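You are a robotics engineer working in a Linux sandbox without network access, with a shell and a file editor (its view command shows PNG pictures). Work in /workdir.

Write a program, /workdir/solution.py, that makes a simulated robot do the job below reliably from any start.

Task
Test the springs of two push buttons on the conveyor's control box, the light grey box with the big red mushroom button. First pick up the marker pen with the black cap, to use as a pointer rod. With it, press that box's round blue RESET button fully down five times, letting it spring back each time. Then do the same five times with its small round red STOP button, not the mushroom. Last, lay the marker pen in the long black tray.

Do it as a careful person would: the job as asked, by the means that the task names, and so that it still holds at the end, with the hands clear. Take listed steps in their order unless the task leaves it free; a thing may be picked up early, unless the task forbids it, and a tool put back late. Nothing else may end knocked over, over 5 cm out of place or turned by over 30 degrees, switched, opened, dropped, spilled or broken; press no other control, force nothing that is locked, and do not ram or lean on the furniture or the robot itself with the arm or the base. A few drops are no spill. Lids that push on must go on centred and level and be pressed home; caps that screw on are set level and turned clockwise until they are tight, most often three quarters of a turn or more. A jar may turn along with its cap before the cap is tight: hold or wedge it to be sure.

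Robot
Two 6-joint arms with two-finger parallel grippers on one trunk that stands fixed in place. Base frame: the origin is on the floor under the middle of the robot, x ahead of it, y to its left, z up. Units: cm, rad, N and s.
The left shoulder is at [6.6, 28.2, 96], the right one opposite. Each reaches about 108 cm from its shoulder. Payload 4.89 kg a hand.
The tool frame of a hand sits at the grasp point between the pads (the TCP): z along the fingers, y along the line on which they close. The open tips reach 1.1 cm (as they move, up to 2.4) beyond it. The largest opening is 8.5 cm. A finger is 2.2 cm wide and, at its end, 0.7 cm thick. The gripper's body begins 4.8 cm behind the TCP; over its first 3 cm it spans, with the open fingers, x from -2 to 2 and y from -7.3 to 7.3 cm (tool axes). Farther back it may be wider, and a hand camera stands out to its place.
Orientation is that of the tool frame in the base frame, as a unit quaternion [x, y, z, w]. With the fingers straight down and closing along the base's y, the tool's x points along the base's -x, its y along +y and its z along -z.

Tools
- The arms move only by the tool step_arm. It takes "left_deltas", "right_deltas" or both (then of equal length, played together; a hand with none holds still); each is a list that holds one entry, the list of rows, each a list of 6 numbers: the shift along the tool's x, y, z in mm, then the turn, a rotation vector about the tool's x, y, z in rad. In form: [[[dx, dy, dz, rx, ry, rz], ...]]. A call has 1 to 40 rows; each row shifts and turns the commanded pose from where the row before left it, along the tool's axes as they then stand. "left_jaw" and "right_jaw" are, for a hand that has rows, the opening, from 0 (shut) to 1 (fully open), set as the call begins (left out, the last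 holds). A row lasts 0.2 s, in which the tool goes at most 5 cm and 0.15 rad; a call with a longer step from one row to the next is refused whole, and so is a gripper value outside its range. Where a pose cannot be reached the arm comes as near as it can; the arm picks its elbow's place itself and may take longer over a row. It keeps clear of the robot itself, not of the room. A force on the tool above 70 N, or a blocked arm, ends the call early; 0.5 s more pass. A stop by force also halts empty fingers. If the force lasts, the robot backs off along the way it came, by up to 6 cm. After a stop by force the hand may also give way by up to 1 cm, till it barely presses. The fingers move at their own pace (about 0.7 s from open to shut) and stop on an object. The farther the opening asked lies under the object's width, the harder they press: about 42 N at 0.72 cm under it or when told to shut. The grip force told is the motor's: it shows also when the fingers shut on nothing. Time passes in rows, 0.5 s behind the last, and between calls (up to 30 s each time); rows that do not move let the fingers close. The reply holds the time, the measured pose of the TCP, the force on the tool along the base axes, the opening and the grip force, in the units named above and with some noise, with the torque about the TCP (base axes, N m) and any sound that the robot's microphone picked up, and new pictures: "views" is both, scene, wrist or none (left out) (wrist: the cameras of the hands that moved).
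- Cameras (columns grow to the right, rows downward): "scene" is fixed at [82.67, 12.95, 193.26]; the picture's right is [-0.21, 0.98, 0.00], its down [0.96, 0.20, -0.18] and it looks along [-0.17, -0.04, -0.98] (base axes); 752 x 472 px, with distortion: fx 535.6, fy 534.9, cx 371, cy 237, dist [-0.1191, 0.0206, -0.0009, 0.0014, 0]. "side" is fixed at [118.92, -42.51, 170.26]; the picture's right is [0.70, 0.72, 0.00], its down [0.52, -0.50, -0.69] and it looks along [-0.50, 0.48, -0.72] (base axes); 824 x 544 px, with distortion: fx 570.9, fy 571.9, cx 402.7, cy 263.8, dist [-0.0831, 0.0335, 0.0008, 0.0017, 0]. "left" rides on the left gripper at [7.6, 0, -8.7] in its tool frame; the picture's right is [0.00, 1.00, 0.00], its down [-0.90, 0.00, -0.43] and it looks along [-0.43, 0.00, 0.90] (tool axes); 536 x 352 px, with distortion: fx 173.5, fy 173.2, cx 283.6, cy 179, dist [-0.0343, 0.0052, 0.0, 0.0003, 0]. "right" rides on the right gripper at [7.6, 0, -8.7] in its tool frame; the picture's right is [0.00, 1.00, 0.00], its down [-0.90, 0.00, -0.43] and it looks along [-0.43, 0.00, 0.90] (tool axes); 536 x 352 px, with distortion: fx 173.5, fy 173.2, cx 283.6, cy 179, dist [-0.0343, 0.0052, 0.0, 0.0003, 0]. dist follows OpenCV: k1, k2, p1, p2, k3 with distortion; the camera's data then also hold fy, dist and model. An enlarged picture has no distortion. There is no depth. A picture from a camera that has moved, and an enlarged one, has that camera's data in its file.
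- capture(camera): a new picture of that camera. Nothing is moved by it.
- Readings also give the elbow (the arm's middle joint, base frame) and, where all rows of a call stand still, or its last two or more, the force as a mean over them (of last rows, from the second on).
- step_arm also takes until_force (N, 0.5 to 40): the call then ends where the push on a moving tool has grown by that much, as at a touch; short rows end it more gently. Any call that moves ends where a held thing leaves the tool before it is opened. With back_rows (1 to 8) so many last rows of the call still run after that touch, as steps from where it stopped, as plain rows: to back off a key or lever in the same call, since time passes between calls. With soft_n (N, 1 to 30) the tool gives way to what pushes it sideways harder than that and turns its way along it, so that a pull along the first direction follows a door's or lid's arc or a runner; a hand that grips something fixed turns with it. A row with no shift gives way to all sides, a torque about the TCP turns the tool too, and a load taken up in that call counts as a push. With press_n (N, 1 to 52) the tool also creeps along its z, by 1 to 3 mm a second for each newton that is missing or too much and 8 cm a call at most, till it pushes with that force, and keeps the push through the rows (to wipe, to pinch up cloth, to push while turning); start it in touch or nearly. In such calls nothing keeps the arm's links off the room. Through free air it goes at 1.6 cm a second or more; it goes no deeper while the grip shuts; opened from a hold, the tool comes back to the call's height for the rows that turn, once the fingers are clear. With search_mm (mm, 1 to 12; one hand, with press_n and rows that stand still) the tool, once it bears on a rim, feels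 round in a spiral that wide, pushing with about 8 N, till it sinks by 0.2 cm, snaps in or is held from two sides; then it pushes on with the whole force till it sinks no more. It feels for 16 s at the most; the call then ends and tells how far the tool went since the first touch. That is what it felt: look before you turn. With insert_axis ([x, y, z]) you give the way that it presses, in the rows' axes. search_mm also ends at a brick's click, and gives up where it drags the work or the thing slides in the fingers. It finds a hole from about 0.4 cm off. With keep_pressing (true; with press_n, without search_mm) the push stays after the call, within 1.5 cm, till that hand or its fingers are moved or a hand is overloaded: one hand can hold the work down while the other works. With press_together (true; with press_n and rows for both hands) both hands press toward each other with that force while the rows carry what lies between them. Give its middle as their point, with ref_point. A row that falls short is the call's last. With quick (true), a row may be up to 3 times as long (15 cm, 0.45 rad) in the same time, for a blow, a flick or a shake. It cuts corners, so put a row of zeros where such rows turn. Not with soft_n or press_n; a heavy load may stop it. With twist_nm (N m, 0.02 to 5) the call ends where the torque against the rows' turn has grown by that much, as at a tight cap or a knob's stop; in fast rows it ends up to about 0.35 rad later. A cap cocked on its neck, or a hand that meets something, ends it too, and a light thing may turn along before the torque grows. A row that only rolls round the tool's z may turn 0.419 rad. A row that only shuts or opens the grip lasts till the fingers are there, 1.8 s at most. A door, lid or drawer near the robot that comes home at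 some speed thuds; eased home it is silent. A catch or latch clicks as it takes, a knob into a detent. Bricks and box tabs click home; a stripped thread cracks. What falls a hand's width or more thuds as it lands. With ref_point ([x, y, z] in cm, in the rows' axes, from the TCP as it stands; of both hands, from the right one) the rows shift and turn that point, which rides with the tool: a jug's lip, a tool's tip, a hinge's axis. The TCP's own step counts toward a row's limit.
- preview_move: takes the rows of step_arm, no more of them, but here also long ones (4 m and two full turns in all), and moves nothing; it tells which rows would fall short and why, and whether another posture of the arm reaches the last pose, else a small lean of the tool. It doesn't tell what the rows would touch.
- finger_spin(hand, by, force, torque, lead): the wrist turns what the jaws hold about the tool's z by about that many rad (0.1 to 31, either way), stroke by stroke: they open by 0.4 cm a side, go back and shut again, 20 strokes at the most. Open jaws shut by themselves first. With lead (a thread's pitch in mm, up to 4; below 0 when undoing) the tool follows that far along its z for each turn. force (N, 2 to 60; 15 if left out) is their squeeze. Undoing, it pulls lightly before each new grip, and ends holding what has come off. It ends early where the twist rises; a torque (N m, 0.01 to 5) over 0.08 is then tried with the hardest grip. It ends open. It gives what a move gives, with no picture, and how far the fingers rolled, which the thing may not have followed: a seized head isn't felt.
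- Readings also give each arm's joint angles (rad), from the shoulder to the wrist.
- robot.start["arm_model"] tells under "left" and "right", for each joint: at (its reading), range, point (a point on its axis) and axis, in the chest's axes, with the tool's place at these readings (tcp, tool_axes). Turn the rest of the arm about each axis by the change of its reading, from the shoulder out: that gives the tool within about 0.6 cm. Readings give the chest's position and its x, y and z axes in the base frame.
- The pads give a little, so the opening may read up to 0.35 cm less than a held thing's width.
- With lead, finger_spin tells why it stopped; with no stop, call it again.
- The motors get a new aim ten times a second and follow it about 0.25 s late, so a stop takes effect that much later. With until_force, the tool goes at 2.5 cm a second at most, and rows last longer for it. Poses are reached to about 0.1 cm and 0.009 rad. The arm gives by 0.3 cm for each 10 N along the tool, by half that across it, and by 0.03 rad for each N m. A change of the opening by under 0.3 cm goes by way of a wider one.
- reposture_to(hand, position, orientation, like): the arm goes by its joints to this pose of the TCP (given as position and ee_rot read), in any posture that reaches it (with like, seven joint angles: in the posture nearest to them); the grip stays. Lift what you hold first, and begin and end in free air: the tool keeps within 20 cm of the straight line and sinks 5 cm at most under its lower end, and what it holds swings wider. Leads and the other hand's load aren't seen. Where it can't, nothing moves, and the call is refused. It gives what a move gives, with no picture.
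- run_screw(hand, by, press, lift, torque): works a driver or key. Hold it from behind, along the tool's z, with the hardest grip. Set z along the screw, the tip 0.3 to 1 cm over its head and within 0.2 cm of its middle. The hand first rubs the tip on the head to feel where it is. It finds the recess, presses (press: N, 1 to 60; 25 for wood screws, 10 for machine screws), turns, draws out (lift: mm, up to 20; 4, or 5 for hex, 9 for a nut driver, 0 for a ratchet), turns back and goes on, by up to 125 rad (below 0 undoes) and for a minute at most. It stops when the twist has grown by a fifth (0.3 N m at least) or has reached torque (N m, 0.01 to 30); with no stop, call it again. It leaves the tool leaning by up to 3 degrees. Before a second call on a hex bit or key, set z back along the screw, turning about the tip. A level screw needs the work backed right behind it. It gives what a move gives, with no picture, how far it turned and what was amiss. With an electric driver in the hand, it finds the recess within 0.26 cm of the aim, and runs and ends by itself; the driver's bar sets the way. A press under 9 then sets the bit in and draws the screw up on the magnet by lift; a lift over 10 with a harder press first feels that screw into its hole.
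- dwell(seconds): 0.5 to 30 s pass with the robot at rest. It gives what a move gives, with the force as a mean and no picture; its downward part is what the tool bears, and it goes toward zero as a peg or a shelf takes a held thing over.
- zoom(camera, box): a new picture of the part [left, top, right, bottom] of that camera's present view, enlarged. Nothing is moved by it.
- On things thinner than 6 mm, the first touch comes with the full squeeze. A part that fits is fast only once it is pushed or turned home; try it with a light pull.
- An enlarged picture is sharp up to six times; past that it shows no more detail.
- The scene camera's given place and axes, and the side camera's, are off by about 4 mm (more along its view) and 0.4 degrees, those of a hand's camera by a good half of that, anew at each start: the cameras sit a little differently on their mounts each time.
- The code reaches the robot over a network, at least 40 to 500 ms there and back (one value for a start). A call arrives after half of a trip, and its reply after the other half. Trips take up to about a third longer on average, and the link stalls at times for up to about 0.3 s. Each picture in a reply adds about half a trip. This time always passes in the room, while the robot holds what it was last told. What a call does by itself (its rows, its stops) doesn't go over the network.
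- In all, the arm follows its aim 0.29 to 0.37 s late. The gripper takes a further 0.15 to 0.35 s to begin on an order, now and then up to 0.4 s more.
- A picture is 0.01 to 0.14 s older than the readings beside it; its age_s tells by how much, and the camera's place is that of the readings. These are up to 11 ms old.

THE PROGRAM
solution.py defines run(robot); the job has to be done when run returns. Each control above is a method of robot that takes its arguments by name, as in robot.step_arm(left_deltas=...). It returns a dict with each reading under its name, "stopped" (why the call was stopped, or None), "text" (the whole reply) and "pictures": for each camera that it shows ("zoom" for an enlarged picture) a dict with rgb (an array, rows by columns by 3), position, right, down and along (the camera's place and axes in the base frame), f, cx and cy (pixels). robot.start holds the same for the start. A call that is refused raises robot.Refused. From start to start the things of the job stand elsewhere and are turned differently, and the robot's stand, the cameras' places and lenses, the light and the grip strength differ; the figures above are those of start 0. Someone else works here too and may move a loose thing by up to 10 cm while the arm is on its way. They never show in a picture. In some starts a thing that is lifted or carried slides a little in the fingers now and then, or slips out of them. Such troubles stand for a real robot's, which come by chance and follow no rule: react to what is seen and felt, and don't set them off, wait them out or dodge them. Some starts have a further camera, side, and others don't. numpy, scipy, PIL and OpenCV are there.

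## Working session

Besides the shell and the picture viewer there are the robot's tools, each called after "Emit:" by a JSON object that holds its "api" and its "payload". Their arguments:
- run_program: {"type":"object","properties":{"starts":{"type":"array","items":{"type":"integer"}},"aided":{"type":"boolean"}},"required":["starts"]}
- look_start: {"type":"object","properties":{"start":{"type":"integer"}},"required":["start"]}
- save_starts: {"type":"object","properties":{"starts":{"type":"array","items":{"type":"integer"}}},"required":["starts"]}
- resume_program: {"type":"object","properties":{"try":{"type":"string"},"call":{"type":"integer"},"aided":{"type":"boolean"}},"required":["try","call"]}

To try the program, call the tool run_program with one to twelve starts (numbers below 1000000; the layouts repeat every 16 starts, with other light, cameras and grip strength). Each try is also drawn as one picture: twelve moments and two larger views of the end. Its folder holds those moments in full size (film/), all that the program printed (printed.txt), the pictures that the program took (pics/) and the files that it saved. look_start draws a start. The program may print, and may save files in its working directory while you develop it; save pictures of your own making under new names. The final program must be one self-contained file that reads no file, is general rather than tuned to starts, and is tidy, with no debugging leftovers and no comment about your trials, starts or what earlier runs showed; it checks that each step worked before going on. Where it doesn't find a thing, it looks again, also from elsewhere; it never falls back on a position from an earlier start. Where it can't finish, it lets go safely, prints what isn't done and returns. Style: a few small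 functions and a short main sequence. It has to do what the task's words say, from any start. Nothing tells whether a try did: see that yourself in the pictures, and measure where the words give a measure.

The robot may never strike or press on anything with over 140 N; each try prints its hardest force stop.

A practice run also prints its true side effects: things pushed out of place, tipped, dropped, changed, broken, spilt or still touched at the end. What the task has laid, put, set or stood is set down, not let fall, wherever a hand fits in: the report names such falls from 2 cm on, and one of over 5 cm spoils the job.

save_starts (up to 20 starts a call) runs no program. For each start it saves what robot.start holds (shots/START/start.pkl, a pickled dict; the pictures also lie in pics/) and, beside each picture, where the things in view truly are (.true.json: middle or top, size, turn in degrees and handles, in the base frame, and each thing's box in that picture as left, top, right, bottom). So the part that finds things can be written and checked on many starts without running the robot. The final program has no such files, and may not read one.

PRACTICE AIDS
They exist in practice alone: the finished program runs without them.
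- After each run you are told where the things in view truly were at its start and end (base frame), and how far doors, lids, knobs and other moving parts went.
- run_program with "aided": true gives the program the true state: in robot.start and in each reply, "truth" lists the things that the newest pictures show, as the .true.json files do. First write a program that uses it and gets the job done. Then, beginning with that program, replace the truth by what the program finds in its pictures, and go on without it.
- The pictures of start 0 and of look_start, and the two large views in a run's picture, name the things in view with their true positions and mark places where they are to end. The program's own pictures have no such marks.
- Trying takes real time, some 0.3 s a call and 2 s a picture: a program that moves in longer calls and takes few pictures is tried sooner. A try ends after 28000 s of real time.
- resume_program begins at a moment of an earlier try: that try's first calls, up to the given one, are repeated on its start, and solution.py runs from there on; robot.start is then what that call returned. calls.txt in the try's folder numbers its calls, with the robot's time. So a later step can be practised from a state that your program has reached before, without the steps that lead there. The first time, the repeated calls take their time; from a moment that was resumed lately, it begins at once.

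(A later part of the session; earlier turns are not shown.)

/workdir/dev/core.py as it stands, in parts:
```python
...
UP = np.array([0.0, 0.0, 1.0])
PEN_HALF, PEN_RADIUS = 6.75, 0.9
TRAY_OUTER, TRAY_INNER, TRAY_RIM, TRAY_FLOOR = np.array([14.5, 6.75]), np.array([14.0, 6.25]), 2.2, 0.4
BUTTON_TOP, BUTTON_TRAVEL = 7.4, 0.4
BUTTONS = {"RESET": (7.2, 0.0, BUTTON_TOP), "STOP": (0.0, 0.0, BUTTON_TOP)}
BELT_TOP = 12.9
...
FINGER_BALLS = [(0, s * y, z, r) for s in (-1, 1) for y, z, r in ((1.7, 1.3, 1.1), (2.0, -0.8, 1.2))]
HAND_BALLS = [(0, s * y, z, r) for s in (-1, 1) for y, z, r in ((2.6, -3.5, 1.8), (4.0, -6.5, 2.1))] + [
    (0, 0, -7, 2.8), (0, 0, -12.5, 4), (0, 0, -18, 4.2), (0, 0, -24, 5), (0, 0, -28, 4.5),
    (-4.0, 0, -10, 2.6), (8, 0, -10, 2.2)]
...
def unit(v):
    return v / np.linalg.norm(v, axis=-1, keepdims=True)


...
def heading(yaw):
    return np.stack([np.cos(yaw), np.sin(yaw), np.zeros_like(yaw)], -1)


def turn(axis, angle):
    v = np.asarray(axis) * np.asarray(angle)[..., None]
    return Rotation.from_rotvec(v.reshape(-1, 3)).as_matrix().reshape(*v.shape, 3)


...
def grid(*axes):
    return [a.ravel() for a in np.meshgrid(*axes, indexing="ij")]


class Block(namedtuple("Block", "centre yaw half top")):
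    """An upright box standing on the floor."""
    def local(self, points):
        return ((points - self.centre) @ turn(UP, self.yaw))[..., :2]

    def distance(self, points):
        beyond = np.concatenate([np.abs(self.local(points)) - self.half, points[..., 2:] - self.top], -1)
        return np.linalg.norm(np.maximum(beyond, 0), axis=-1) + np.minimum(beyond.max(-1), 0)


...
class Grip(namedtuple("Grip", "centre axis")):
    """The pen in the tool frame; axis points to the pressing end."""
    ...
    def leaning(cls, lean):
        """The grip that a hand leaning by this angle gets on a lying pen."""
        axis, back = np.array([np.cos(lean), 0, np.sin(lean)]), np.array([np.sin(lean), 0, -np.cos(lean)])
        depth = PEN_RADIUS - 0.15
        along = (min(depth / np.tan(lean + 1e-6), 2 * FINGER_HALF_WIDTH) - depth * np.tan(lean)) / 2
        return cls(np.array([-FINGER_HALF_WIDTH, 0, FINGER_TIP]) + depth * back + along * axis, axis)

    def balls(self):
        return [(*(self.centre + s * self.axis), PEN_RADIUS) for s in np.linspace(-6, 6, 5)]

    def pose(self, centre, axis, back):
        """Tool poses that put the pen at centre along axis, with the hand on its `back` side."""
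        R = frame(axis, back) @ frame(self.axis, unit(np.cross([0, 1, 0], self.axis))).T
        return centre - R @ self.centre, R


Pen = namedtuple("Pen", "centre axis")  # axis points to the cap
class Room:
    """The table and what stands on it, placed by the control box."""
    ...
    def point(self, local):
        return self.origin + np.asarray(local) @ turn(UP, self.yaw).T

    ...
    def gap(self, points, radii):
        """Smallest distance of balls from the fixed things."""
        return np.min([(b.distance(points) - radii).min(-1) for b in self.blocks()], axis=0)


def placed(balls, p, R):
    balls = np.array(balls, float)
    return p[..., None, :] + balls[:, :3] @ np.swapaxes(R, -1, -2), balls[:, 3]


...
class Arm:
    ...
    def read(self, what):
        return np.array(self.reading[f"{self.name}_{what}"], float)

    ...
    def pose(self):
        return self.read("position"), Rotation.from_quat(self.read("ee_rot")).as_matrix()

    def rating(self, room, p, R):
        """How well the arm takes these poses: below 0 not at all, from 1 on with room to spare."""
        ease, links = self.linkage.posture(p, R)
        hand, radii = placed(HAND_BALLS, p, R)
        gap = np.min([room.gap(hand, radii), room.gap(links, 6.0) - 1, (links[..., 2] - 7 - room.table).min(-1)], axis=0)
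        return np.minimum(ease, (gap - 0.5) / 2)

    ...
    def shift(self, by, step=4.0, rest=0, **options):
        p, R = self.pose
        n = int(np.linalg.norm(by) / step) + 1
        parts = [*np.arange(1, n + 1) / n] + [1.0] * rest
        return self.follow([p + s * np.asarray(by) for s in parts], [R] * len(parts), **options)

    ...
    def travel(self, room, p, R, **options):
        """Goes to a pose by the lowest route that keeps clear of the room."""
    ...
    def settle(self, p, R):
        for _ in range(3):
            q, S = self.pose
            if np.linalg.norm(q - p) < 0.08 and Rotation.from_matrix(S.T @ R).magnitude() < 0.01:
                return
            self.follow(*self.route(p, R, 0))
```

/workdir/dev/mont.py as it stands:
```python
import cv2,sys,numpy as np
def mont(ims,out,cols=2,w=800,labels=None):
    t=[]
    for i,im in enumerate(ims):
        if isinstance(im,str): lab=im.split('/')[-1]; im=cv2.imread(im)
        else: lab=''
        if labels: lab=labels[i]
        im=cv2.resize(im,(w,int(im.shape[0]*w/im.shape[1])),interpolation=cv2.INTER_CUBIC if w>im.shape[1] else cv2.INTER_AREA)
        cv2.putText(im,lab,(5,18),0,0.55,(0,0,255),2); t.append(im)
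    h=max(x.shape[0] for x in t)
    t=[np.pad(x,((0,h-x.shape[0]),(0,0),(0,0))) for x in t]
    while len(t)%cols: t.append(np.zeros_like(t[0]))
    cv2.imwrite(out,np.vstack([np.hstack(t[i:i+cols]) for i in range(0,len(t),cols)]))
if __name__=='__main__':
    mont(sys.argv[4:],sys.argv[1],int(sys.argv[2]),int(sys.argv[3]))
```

```bash
cd /workdir; grep -v -E '^(left_|right_|chest|clock|left joints)' runs/003_start0/printed.txt | cut -c1-230; P=runs/003_start0/pics; python3 dev/mont.py pics/a.png 2 800 $P/*zoom.png
```

```text
Grip(centre=array([-0.51660426,  0.        ,  1.86047168]), axis=array([0.76604444, 0.        , 0.64278761]))
[65.76947609 17.70738073 82.65727081] [[ 0.60365126  0.61566148  0.50652355]
 [ 0.47162405 -0.78801075  0.39573957]
 [ 0.64278761  0.         -0.76604444]] 2.130506398078983
pre t 5.2 tcp [65.7  17.79 87.62] F [-0.2 -0.4  0.3] w 4.03 0.0 pen [66.4, 18.2, 80.9] 38.0 0 [80.0, 81.8] in tool [-3.69  0.11  5.68] btn -0.0 None
[-0.06947609  0.08261927 -0.03727081]
pre t 7.3 tcp [65.77 17.74 87.62] F [0.  0.4 0.3] w 4.03 0.0 pen [66.4, 18.2, 80.9] 38.0 0 [80.0, 81.8] in tool [-3.71  0.03  5.66] btn -0.0 None
[ 0.00052391  0.03261927 -0.03727081]
down t 9.6 tcp [65.83 17.72 82.7 ] F [ 0.5 -0.5  0.1] w 4.03 0.1 pen [66.4, 18.2, 80.9] 38.0 0 [80.0, 81.8] in tool [-0.58 -0.03  1.86] btn -0.0 None
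down t 9.6 tcp [65.83 17.72 82.7 ] F [ 0.5 -0.5  0.1] w 4.03 0.1 pen [66.4, 18.2, 80.9] 38.0 0 [80.0, 81.8] in tool [-0.58 -0.03  1.86] btn -0.0 None
shut t 12.0 tcp [65.82 17.72 82.68] F [-0.2 -0.2 -0.1] w 1.66 42.1 pen [66.5, 18.1, 80.9] 38.0 3 [79.9, 81.8] in tool [-0.55  0.12  1.86] btn -0.0 None
lift t 14.1 tcp [65.94 17.75 87.88] F [ 0.1 -0.3 -1. ] w 1.66 7.3 pen [66.6, 18.1, 86.0] 38.0 2 [84.9, 87.1] in tool [-0.64  0.13  1.91] btn -0.0 None
[89.44272919 16.         96.95014632] [[-0.64278761  0.          0.76604444]
 [ 0.          1.          0.        ]
 [-0.76604444  0.         -0.64278761]] 3.3960040974111845
over t 19.5 tcp [89.45 15.97 96.66] F [-0.2 -0.3 -0.5] w 1.66 41.7 pen [91.3, 16.1, 95.9] -177.0 85 [89.1, 102.7] in tool [-0.61  0.14  1.9 ] btn -0.0 None
over t 22.6 tcp [89.42 16.06 96.93] F [ 0.2  0.  -0.5] w 1.66 41.9 pen [91.3, 16.2, 96.2] -178.0 85 [89.4, 103.0] in tool [-0.65  0.14  1.91] btn -0.0 None
near t 24.9 tcp [89.32 15.97 95.19] F [0.1 0.7 0.5] w 1.66 41.8 pen [91.2, 16.1, 94.4] -178.0 85 [87.6, 101.2] in tool [-0.61  0.13  1.95] btn -0.0 None
step t 27.0 tcp [89.32 16.01 95.09] F [-0.4  0.1 -0.6] w 1.66 41.6 pen [91.2, 16.1, 94.3] -178.0 85 [87.5, 101.1] in tool [-0.61  0.09  1.95] btn -0.0 None
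step t 29.0 tcp [89.32 15.95 94.99] F [-0.2  0.6  0.1] w 1.66 42.1 pen [91.2, 16.1, 94.2] -178.0 85 [87.4, 101.0] in tool [-0.61  0.15  1.95] btn -0.0 None
step t 31.1 tcp [89.31 15.98 94.88] F [-0.1  1.2  0.5] w 1.66 41.8 pen [91.2, 16.1, 94.1] -178.0 85 [87.3, 100.9] in tool [-0.61  0.12  1.95] btn 0.06 None
step t 33.2 tcp [89.39 16.12 94.83] F [-0.5  0.2  1.8] w 1.66 41.4 pen [91.3, 16.2, 94.1] -178.0 85 [87.2, 100.9] in tool [-0.67  0.09  1.93] btn 0.13 None
step t 35.3 tcp [89.38 16.03 94.77] F [0.5 1.2 1.2] w 1.66 42.0 pen [91.3, 16.1, 94.0] -179.0 86 [87.2, 100.8] in tool [-0.64  0.07  1.97] btn 0.2 None
step t 37.3 tcp [89.39 16.01 94.63] F [0.6 0.6 3.4] w 1.66 41.9 pen [91.3, 16.1, 93.9] -179.0 86 [87.0, 100.7] in tool [-0.67  0.09  1.93] btn 0.33 None
step t 39.4 tcp [89.4  15.91 94.61] F [-0.3  1.6  1.9] w 1.66 41.9 pen [91.3, 16.1, 93.8] 179.0 86 [87.0, 100.6] in tool [-0.6   0.19  1.98] btn 0.36 None
step t 41.4 tcp [89.37 15.95 94.57] F [ 0.2 -1.   4.1] w 1.66 41.4 pen [91.3, 16.1, 93.8] -177.0 86 [87.0, 100.6] in tool [-0.64  0.16  1.97] btn 0.4 None
step t 43.5 tcp [89.35 15.93 94.56] F [ 0.4 -0.3  6.4] w 1.66 41.4 pen [91.2, 16.1, 93.8] -179.0 86 [87.0, 100.6] in tool [-0.59  0.17  1.91] btn 0.4 None
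step t 45.5 tcp [89.32 15.91 94.53] F [ 0.7 -0.1  6.6] w 1.66 42.3 pen [91.2, 16.1, 93.8] -179.0 86 [87.0, 100.6] in tool [-0.63  0.19  1.91] btn 0.4 None
step t 47.6 tcp [89.29 15.94 94.52] F [ 0.4 -0.3  8. ] w 1.66 42.2 pen [91.2, 16.1, 93.8] -177.0 86 [87.0, 100.6] in tool [-0.66  0.17  1.93] btn 0.4 None
step t 49.7 tcp [89.28 15.92 94.51] F [ 0.5 -0.8  9.6] w 1.66 41.2 pen [91.2, 16.1, 93.8] -179.0 86 [87.0, 100.6] in tool [-0.67  0.18  1.93] btn 0.4 None
step t 51.7 tcp [89.26 15.99 94.51] F [ 0.9  0.3 10.6] w 1.66 41.6 pen [91.2, 16.1, 93.8] -176.0 86 [87.0, 100.6] in tool [-0.67  0.12  1.95] btn 0.4 None
step t 53.8 tcp [89.3  15.97 94.51] F [-1.4  0.3 11.9] w 1.66 42.0 pen [91.2, 16.1, 93.8] -178.0 86 [87.0, 100.6] in tool [-0.65  0.13  1.92] btn 0.4 None
up t 55.4 tcp [89.31 16.   95.61] F [ 0.6  0.1 -0.5] w 1.66 41.8 pen [91.2, 16.1, 94.8] -179.0 86 [88.0, 101.6] in tool [-0.6   0.1   1.97] btn -0.0 None
until 3 t 58.1 tcp [89.4  16.08 94.61] F [ 0.1 -0.1  2.6] w 1.66 42.0 pen [91.3, 16.2, 93.9] -179.0 86 [87.0, 100.7] in tool [-0.68  0.13  1.91] btn 0.33 stopped in row 10 (left hand): the force on the tool changed by as much as w
heard: click
stopped in row 10 (left hand): the force on the tool changed by as much as was asked; the commanded pose now lies on the row's line, as far along as the tool got
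rest t 59.5 tcp [89.39 16.08 94.6 ] F [0.4 0.4 1.7] w 1.66 41.7 pen [91.3, 16.2, 93.8] -179.0 86 [87.0, 100.6] in tool [-0.61  0.12  1.98] btn 0.34 None
up t 60.6 tcp [89.37 16.11 96.07] F [ 0.3 -0.3  0. ] w 1.66 41.4 pen [91.3, 16.3, 95.3] -179.0 86 [88.5, 102.1] in tool [-0.65  0.19  1.97] btn -0.0 None
until 8 t 63.9 tcp [89.33 16.05 94.62] F [0.4 0.  2.6] w 1.66 41.8 pen [91.2, 16.2, 93.8] -177.0 87 [87.0, 100.6] in tool [-0.55  0.16  1.96] btn 0.33 stopped in row 13 (left hand): the force on the tool changed by as much as was 
heard: click
stopped in row 13 (left hand): the force on the tool changed by as much as was asked; the commanded pose now lies on the row's line, as far along as the tool got
rest t 65.3 tcp [89.37 16.1  94.59] F [ 0.7 -1.   2.9] w 1.66 42.1 pen [91.3, 16.2, 93.8] -179.0 86 [87.0, 100.6] in tool [-0.62  0.09  1.99] btn 0.37 None
up t 66.4 tcp [89.36 16.23 96.04] F [0.2 0.1 0.4] w 1.66 41.7 pen [91.2, 16.4, 95.3] 180.0 86 [88.5, 102.1] in tool [-0.61  0.16  1.89] btn -0.0 None
until 15 t 70.2 tcp [89.39 16.03 94.56] F [ 1.1 -0.3  1.7] w 1.66 41.7 pen [91.3, 16.2, 93.8] 177.0 86 [87.0, 100.6] in tool [-0.61  0.16  1.96] btn 0.36 stopped in row 15 (left hand): the force on the tool changed by as much as w
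heard: click
stopped in row 15 (left hand): the force on the tool changed by as much as was asked; the commanded pose now lies on the row's line, as far along as the tool got
rest t 71.7 tcp [89.43 16.05 94.54] F [ 1.9 -0.3  2.3] w 1.66 41.9 pen [91.3, 16.2, 93.8] -180.0 86 [87.0, 100.6] in tool [-0.63  0.14  1.91] btn 0.4 None
up t 72.7 tcp [89.42 16.05 95.78] F [-1.2  1.3  0.7] w 1.66 42.2 pen [91.3, 16.2, 95.0] -180.0 85 [88.2, 101.8] in tool [-0.61  0.14  1.94] btn -0.0 None
```

View /workdir/pics/a.png

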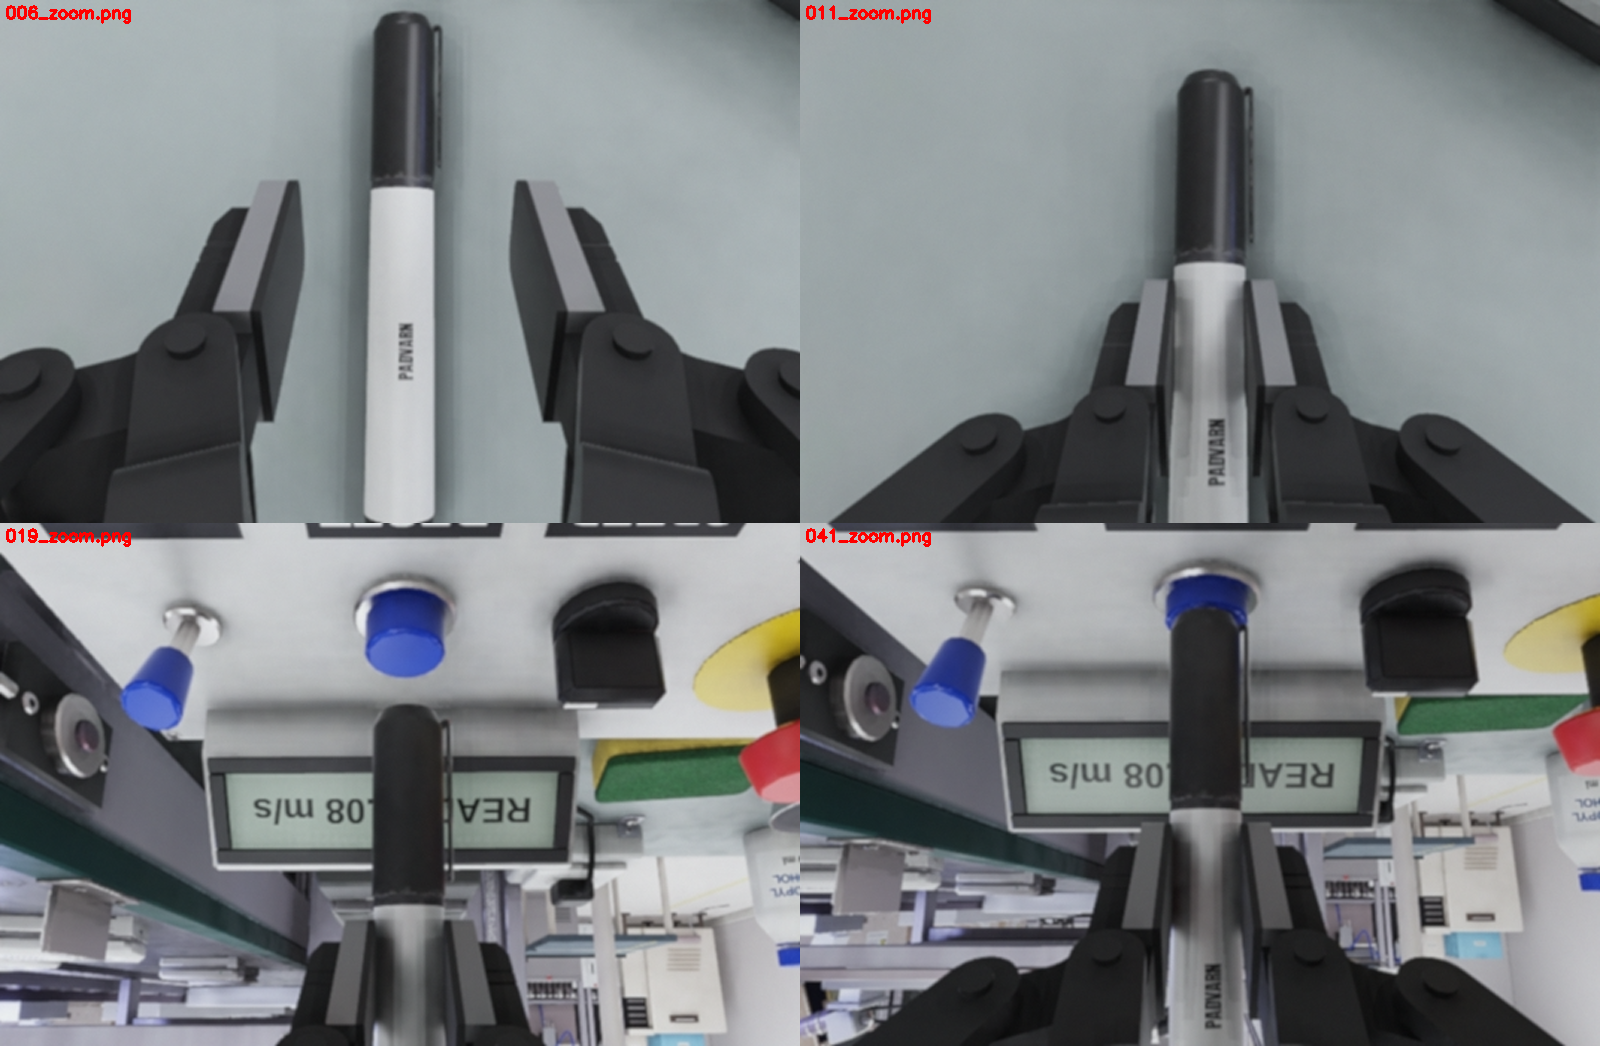

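```bash
cd /workdir; cat > dev/plan.py <<'E'


Choice = namedtuple("Choice", "score p R")


def best(score, p, R):
    i = np.argmax(score)
    return Choice(score[i], p[i], R[i])


def press_choice(arm, grip, room, button):
    """The best pose with the pen upright on a button."""
    side = np.radians(np.arange(-100, 101, 10.0))
    p, R = grip.pose(room.point(BUTTONS[button]) + (PEN_HALF - BUTTON_TRAVEL) * UP, -UP, -heading(room.yaw + side))
    return best(np.minimum(arm.rating(room, p, R), 1) - 0.05 * np.abs(side), p, R)


def lying_poses(grip, centre, axis, bank):
    """Tool poses for a lying pen, the hand banked about the pen's own axis."""
    back = unit(UP - axis[..., 2:] * axis)
    return grip.pose(centre, axis, np.cos(bank)[..., None] * back + np.sin(bank)[..., None] * np.cross(axis, back))


def lay_choice(arm, grip, room):
    """The best pose for laying the pen in the tray."""
    tray = room.tray
    u, v, yaw, bank = grid(np.arange(-9, 9.1, 1.5), np.arange(-4, 4.1, 1.0), np.radians(np.arange(0, 360, 12.0)), np.radians([0, -12, 12, -24, 24]))
    spare = np.min(TRAY_INNER - np.abs([u, v]).T - PEN_HALF * np.abs(heading(yaw)[:, :2]) - PEN_RADIUS * np.abs(heading(yaw)[:, 1::-1]), axis=1)
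    u, v, yaw, bank, spare = (a[spare > 0.5] for a in (u, v, yaw, bank, spare))
    centre = tray.centre + np.stack([u, v, np.full_like(u, TRAY_FLOOR + PEN_RADIUS)], -1) @ turn(UP, tray.yaw).T
    p, R = lying_poses(grip, centre, heading(tray.yaw + yaw), bank)
    fingers, radii = placed(FINGER_BALLS[::2], p, R)
    spare = np.minimum(spare, (TRAY_INNER - np.abs(tray.local(fingers))).min((1, 2)) - radii[0])
    if tray.centre[2] < room.table + BELT_TOP / 2:
        spare = np.minimum(spare, room.gap(*placed(FINGER_BALLS + grip.balls(), p, R)))
    score = np.minimum(arm.rating(room, p, R), (spare - 0.3) / 1.7)
    return best(np.minimum(score, 1) + 0.02 * np.minimum(spare, 4) - 0.5 * np.abs(bank), p, R)


def pick_choice(arm, grip, room, centre, axis):
    bank = np.radians([0, -8, 8])
    p, R = lying_poses(grip, centre, axis, bank)
    hand, radii = placed(HAND_BALLS, p, R)
    score = np.minimum(arm.rating(room, p, R), (room.tray.distance(hand) - radii).min(-1))
    return best(np.minimum(score, 1) - 4 * np.abs(bank), p, R)


def plan_pick(arms, room, pen, buttons):
    """Chooses arm, pen end and lean so that as much as possible of what is left works with one grip."""
    plans = []
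    for arm, lean in itertools.product(arms, np.radians([40, 33, 47, 20, 0])):
        grip = Grip.leaning(lean)
        press = min([press_choice(arm, grip, room, b).score for b in buttons] + [1])
        lay = lay_choice(arm, grip, room).score
        for end in (1, -1):
            pick = pick_choice(arm, grip, room, pen.centre, end * pen.axis)
            score = min(pick.score, press, lay) + 0.3 * pick.score + 0.1 * end - 0.4 * abs(lean - np.radians(40))
            plans.append(((pick.score > 0, press > 0, lay > 0, score), arm, grip, end, pick, (pick.score,press,lay,np.degrees(lean))))
    return max(plans, key=lambda plan: plan[0])
E
cat > dev/t_plan.py <<'E'
import pickle,json,glob,time
exec(open('dev/core.py').read()+open('dev/plan.py').read())
class Rb: pass
for s in range(16):
    rb=Rb(); rb.start=pickle.load(open(f'shots/{s}/start.pkl','rb'))
    th={}
    for f in glob.glob(f'shots/{s}/pics/*.true.json'):
        for t in json.load(open(f))['things']: th[t['name']]=t
    room=Room(np.array(th['belt stop button']['centre'])-[0,0,6.8],0.0)
    t=th['black parts tray']; room.tray=Block(np.array(t['top'])-[0,0,.4],np.radians(t['yaw']),TRAY_OUTER,TRAY_RIM)
    t=th['marker pen']; pen=Pen(np.array(t['centre']),heading(np.radians(t['yaw'])))
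    arms=[Arm(rb,'left'),Arm(rb,'right')]
    t0=time.time()
    pl=plan_pick(arms,room,pen,list(BUTTONS))
    lay=lay_choice(pl[1],pl[2],room)
    print(s,pl[1].name,'end',pl[3],np.round(pl[5],2),'lay',lay.p.round(1),lay.R[:,2].round(2),lay.R[2,1].round(2),round(time.time()-t0,2))
E
python3 dev/t_plan.py
```

```text
0 left end 1 [ 1.    1.    1.07 40.  ] lay [ 83.7 -19.2  83.1] [ 0.27 -0.58 -0.77] 0.0 2.88
1 left end 1 [ 1.    1.    1.07 40.  ] lay [ 63.  -18.3  83.1] [ 0.01 -0.64 -0.77] 0.0 2.3
2 left end 1 [ 1.    1.    1.07 40.  ] lay [ 77.6 -21.6  83.1] [ 0.19 -0.61 -0.77] 0.0 1.82
3 right end 1 [ 1.    0.98  1.07 40.  ] lay [ 95.  -18.2  95.9] [ 0.28  0.58 -0.77] 0.0 1.59
4 right end 1 [ 1.    1.    1.05 40.  ] lay [ 82.2 -14.4  83.1] [ 0.63 -0.12 -0.77] 0.0 2.76
5 left end 1 [ 1.    1.    1.07 40.  ] lay [ 73.4 -18.5  83.1] [-0.23 -0.6  -0.77] 0.0 2.87
6 left end 1 [ 1.    1.    1.07 40.  ] lay [ 62.4 -22.6  83.1] [ 0.64 -0.01 -0.77] 0.0 2.85
7 left end 1 [ 1.    1.    1.07 40.  ] lay [83.7 -5.2 83.1] [ 0.12 -0.63 -0.77] 0.0 2.08
8 left end 1 [ 1.    1.    1.07 40.  ] lay [75.7 -5.4 83.1] [ 0.27 -0.58 -0.77] 0.0 2.17
9 right end 1 [ 1.    1.    1.07 40.  ] lay [ 95.3 -19.6  96. ] [ 0.6  -0.24 -0.77] 0.0 1.91
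10 right end 1 [ 1.    0.98  1.07 40.  ] lay [54.8  1.8 83.1] [-0.63  0.12 -0.77] 0.0 2.81
11 left end 1 [ 1.    1.    1.07 40.  ] lay [86.4 -9.6 83.1] [ 0.22 -0.6  -0.77] 0.0 2.73
12 right end 1 [ 1.    1.    1.07 40.  ] lay [ 82.4 -12.4  83.1] [ 0.43 -0.48 -0.77] 0.0 2.4
13 left end 1 [ 1.    1.    1.05 40.  ] lay [ 74.5 -19.4  83.1] [ 0.29 -0.57 -0.77] 0.0 2.34
14 left end 1 [ 1.    1.    1.07 40.  ] lay [ 67.4 -23.4  83.1] [-0.18 -0.62 -0.77] 0.0 2.81
15 right end 1 [ 0.98  1.    1.07 40.  ] lay [ 88.9 -18.3  83.1] [ 0.53 -0.37 -0.77] 0.0 2.61
```

```bash
cd /workdir; cat > dev/aided.py <<'E'

def truth(arm,name):
    return next((t for t in arm.reading['truth'] if t['name']==name),None)
def show(arm,tag):
    p,R=arm.pose
    t=truth(arm,'marker pen')
    if t is None: print(tag,'no pen'); return
    b=[(truth(arm,n) or {}).get('now') for n in ('reset button','belt stop button')]
    print(f"{tag:8s}",arm.reading['clock'],p,'F',arm.read('force'),'w',arm.read('gripper_width'),arm.read('finger_force'),'pen',t['centre'],t['yaw'],t['tilt'],t['foot_top_z'],'in',(R.T@(t['centre']-p)).round(2),b,arm.reading.get('heard'),(arm.reading['stopped'] or '')[:70])
def update(arm,room):
    t=truth(arm,'black parts tray')
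    if t: room.tray=Block(np.array(t['top'])-[0,0,.4],np.radians(t['yaw']),TRAY_OUTER,TRAY_RIM)
    t=truth(arm,'marker pen'); return Pen(np.array(t['centre']),heading(np.radians(t['yaw'])))
def snap(arm,cam):
    r=arm.robot.capture(camera=cam); arm.reading={**arm.reading,'truth':r['truth']}
def run(robot):
    arms=[Arm(robot,'left'),Arm(robot,'right')]
    arm=arms[0]
    room=Room(np.array(truth(arm,'belt stop button')['centre'])-[0,0,6.8],0.0)
    todo=['RESET']*5+['STOP']*5
    for a,s in zip(arms,(1,-1)):
        a.travel(room,np.array([38,s*58,118.]),np.diag([-1.,1,-1]))
    for attempt in range(4):
      try:
        snap(arm,'scene')
        pen=update(arm,room)
        _,arm,g,end,pick,info=plan_pick(arms,room,pen,set(todo)); print(arm.name,end,info)
        arm.travel(room,pick.p+5*UP,pick.R,jaw=4.0); show(arm,'pre')
        pen2=update(arm,room)
        if np.linalg.norm(pen2.centre-pen.centre)>0.5:
            print('MOVED'); continue
        arm.settle(pick.p+1*UP,pick.R)
        arm.shift(-2*UP,step=0.15,until_force=4); show(arm,'touch'); print('   above plan',arm.pose[0]-pick.p)
        arm.shift(0.2*UP)
        arm.shift(0*UP,jaw=0.0,rest=3); show(arm,'shut')
        arm.grip=g
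        arm.shift(3*UP,step=2); show(arm,'lift')
        last=None
        while todo:
            b=todo[0]
            if b!=last:
                c=press_choice(arm,g,room,b)
                arm.travel(room,c.p+2*UP,c.R); show(arm,'over')
                arm.settle(c.p+1*UP,c.R); show(arm,'near')
                last=b
            arm.shift(0*UP,rest=4,press_n=9,insert_axis=list(g.axis)); show(arm,'press')
            if len(todo)==10: print(arm.reading['text'][-600:])
            todo.pop(0)
            arm.shift(c.p+1*UP-arm.pose[0])
        show(arm,'done')
        snap(arm,'scene'); update(arm,room)
        c=lay_choice(arm,g,room)
        arm.travel(room,c.p+4*UP,c.R); show(arm,'tray'); print('   ',truth(arm,'black parts tray'))
        arm.settle(c.p+1*UP,c.R)
        arm.shift(-2*UP,step=0.15,until_force=3); show(arm,'touch'); print('   above plan',arm.pose[0]-c.p)
        arm.grip=None
        arm.shift(0*UP,jaw=2.8,rest=3); show(arm,'open')
        arm.shift(8*UP,step=2); show(arm,'away')
        return
      except Dropped:
        show(arm,'DROPPED'); print(arm.reading['text'][-400:])
        arm.shift(8*UP); show(arm,'after')
        arm.travel(room,np.array([38,(1 if arm.name=='left' else -1)*58,118.]),np.diag([-1.,1,-1]))
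E
cat dev/core.py dev/plan.py dev/aided.py > solution.py
```

```text
(no output)
```

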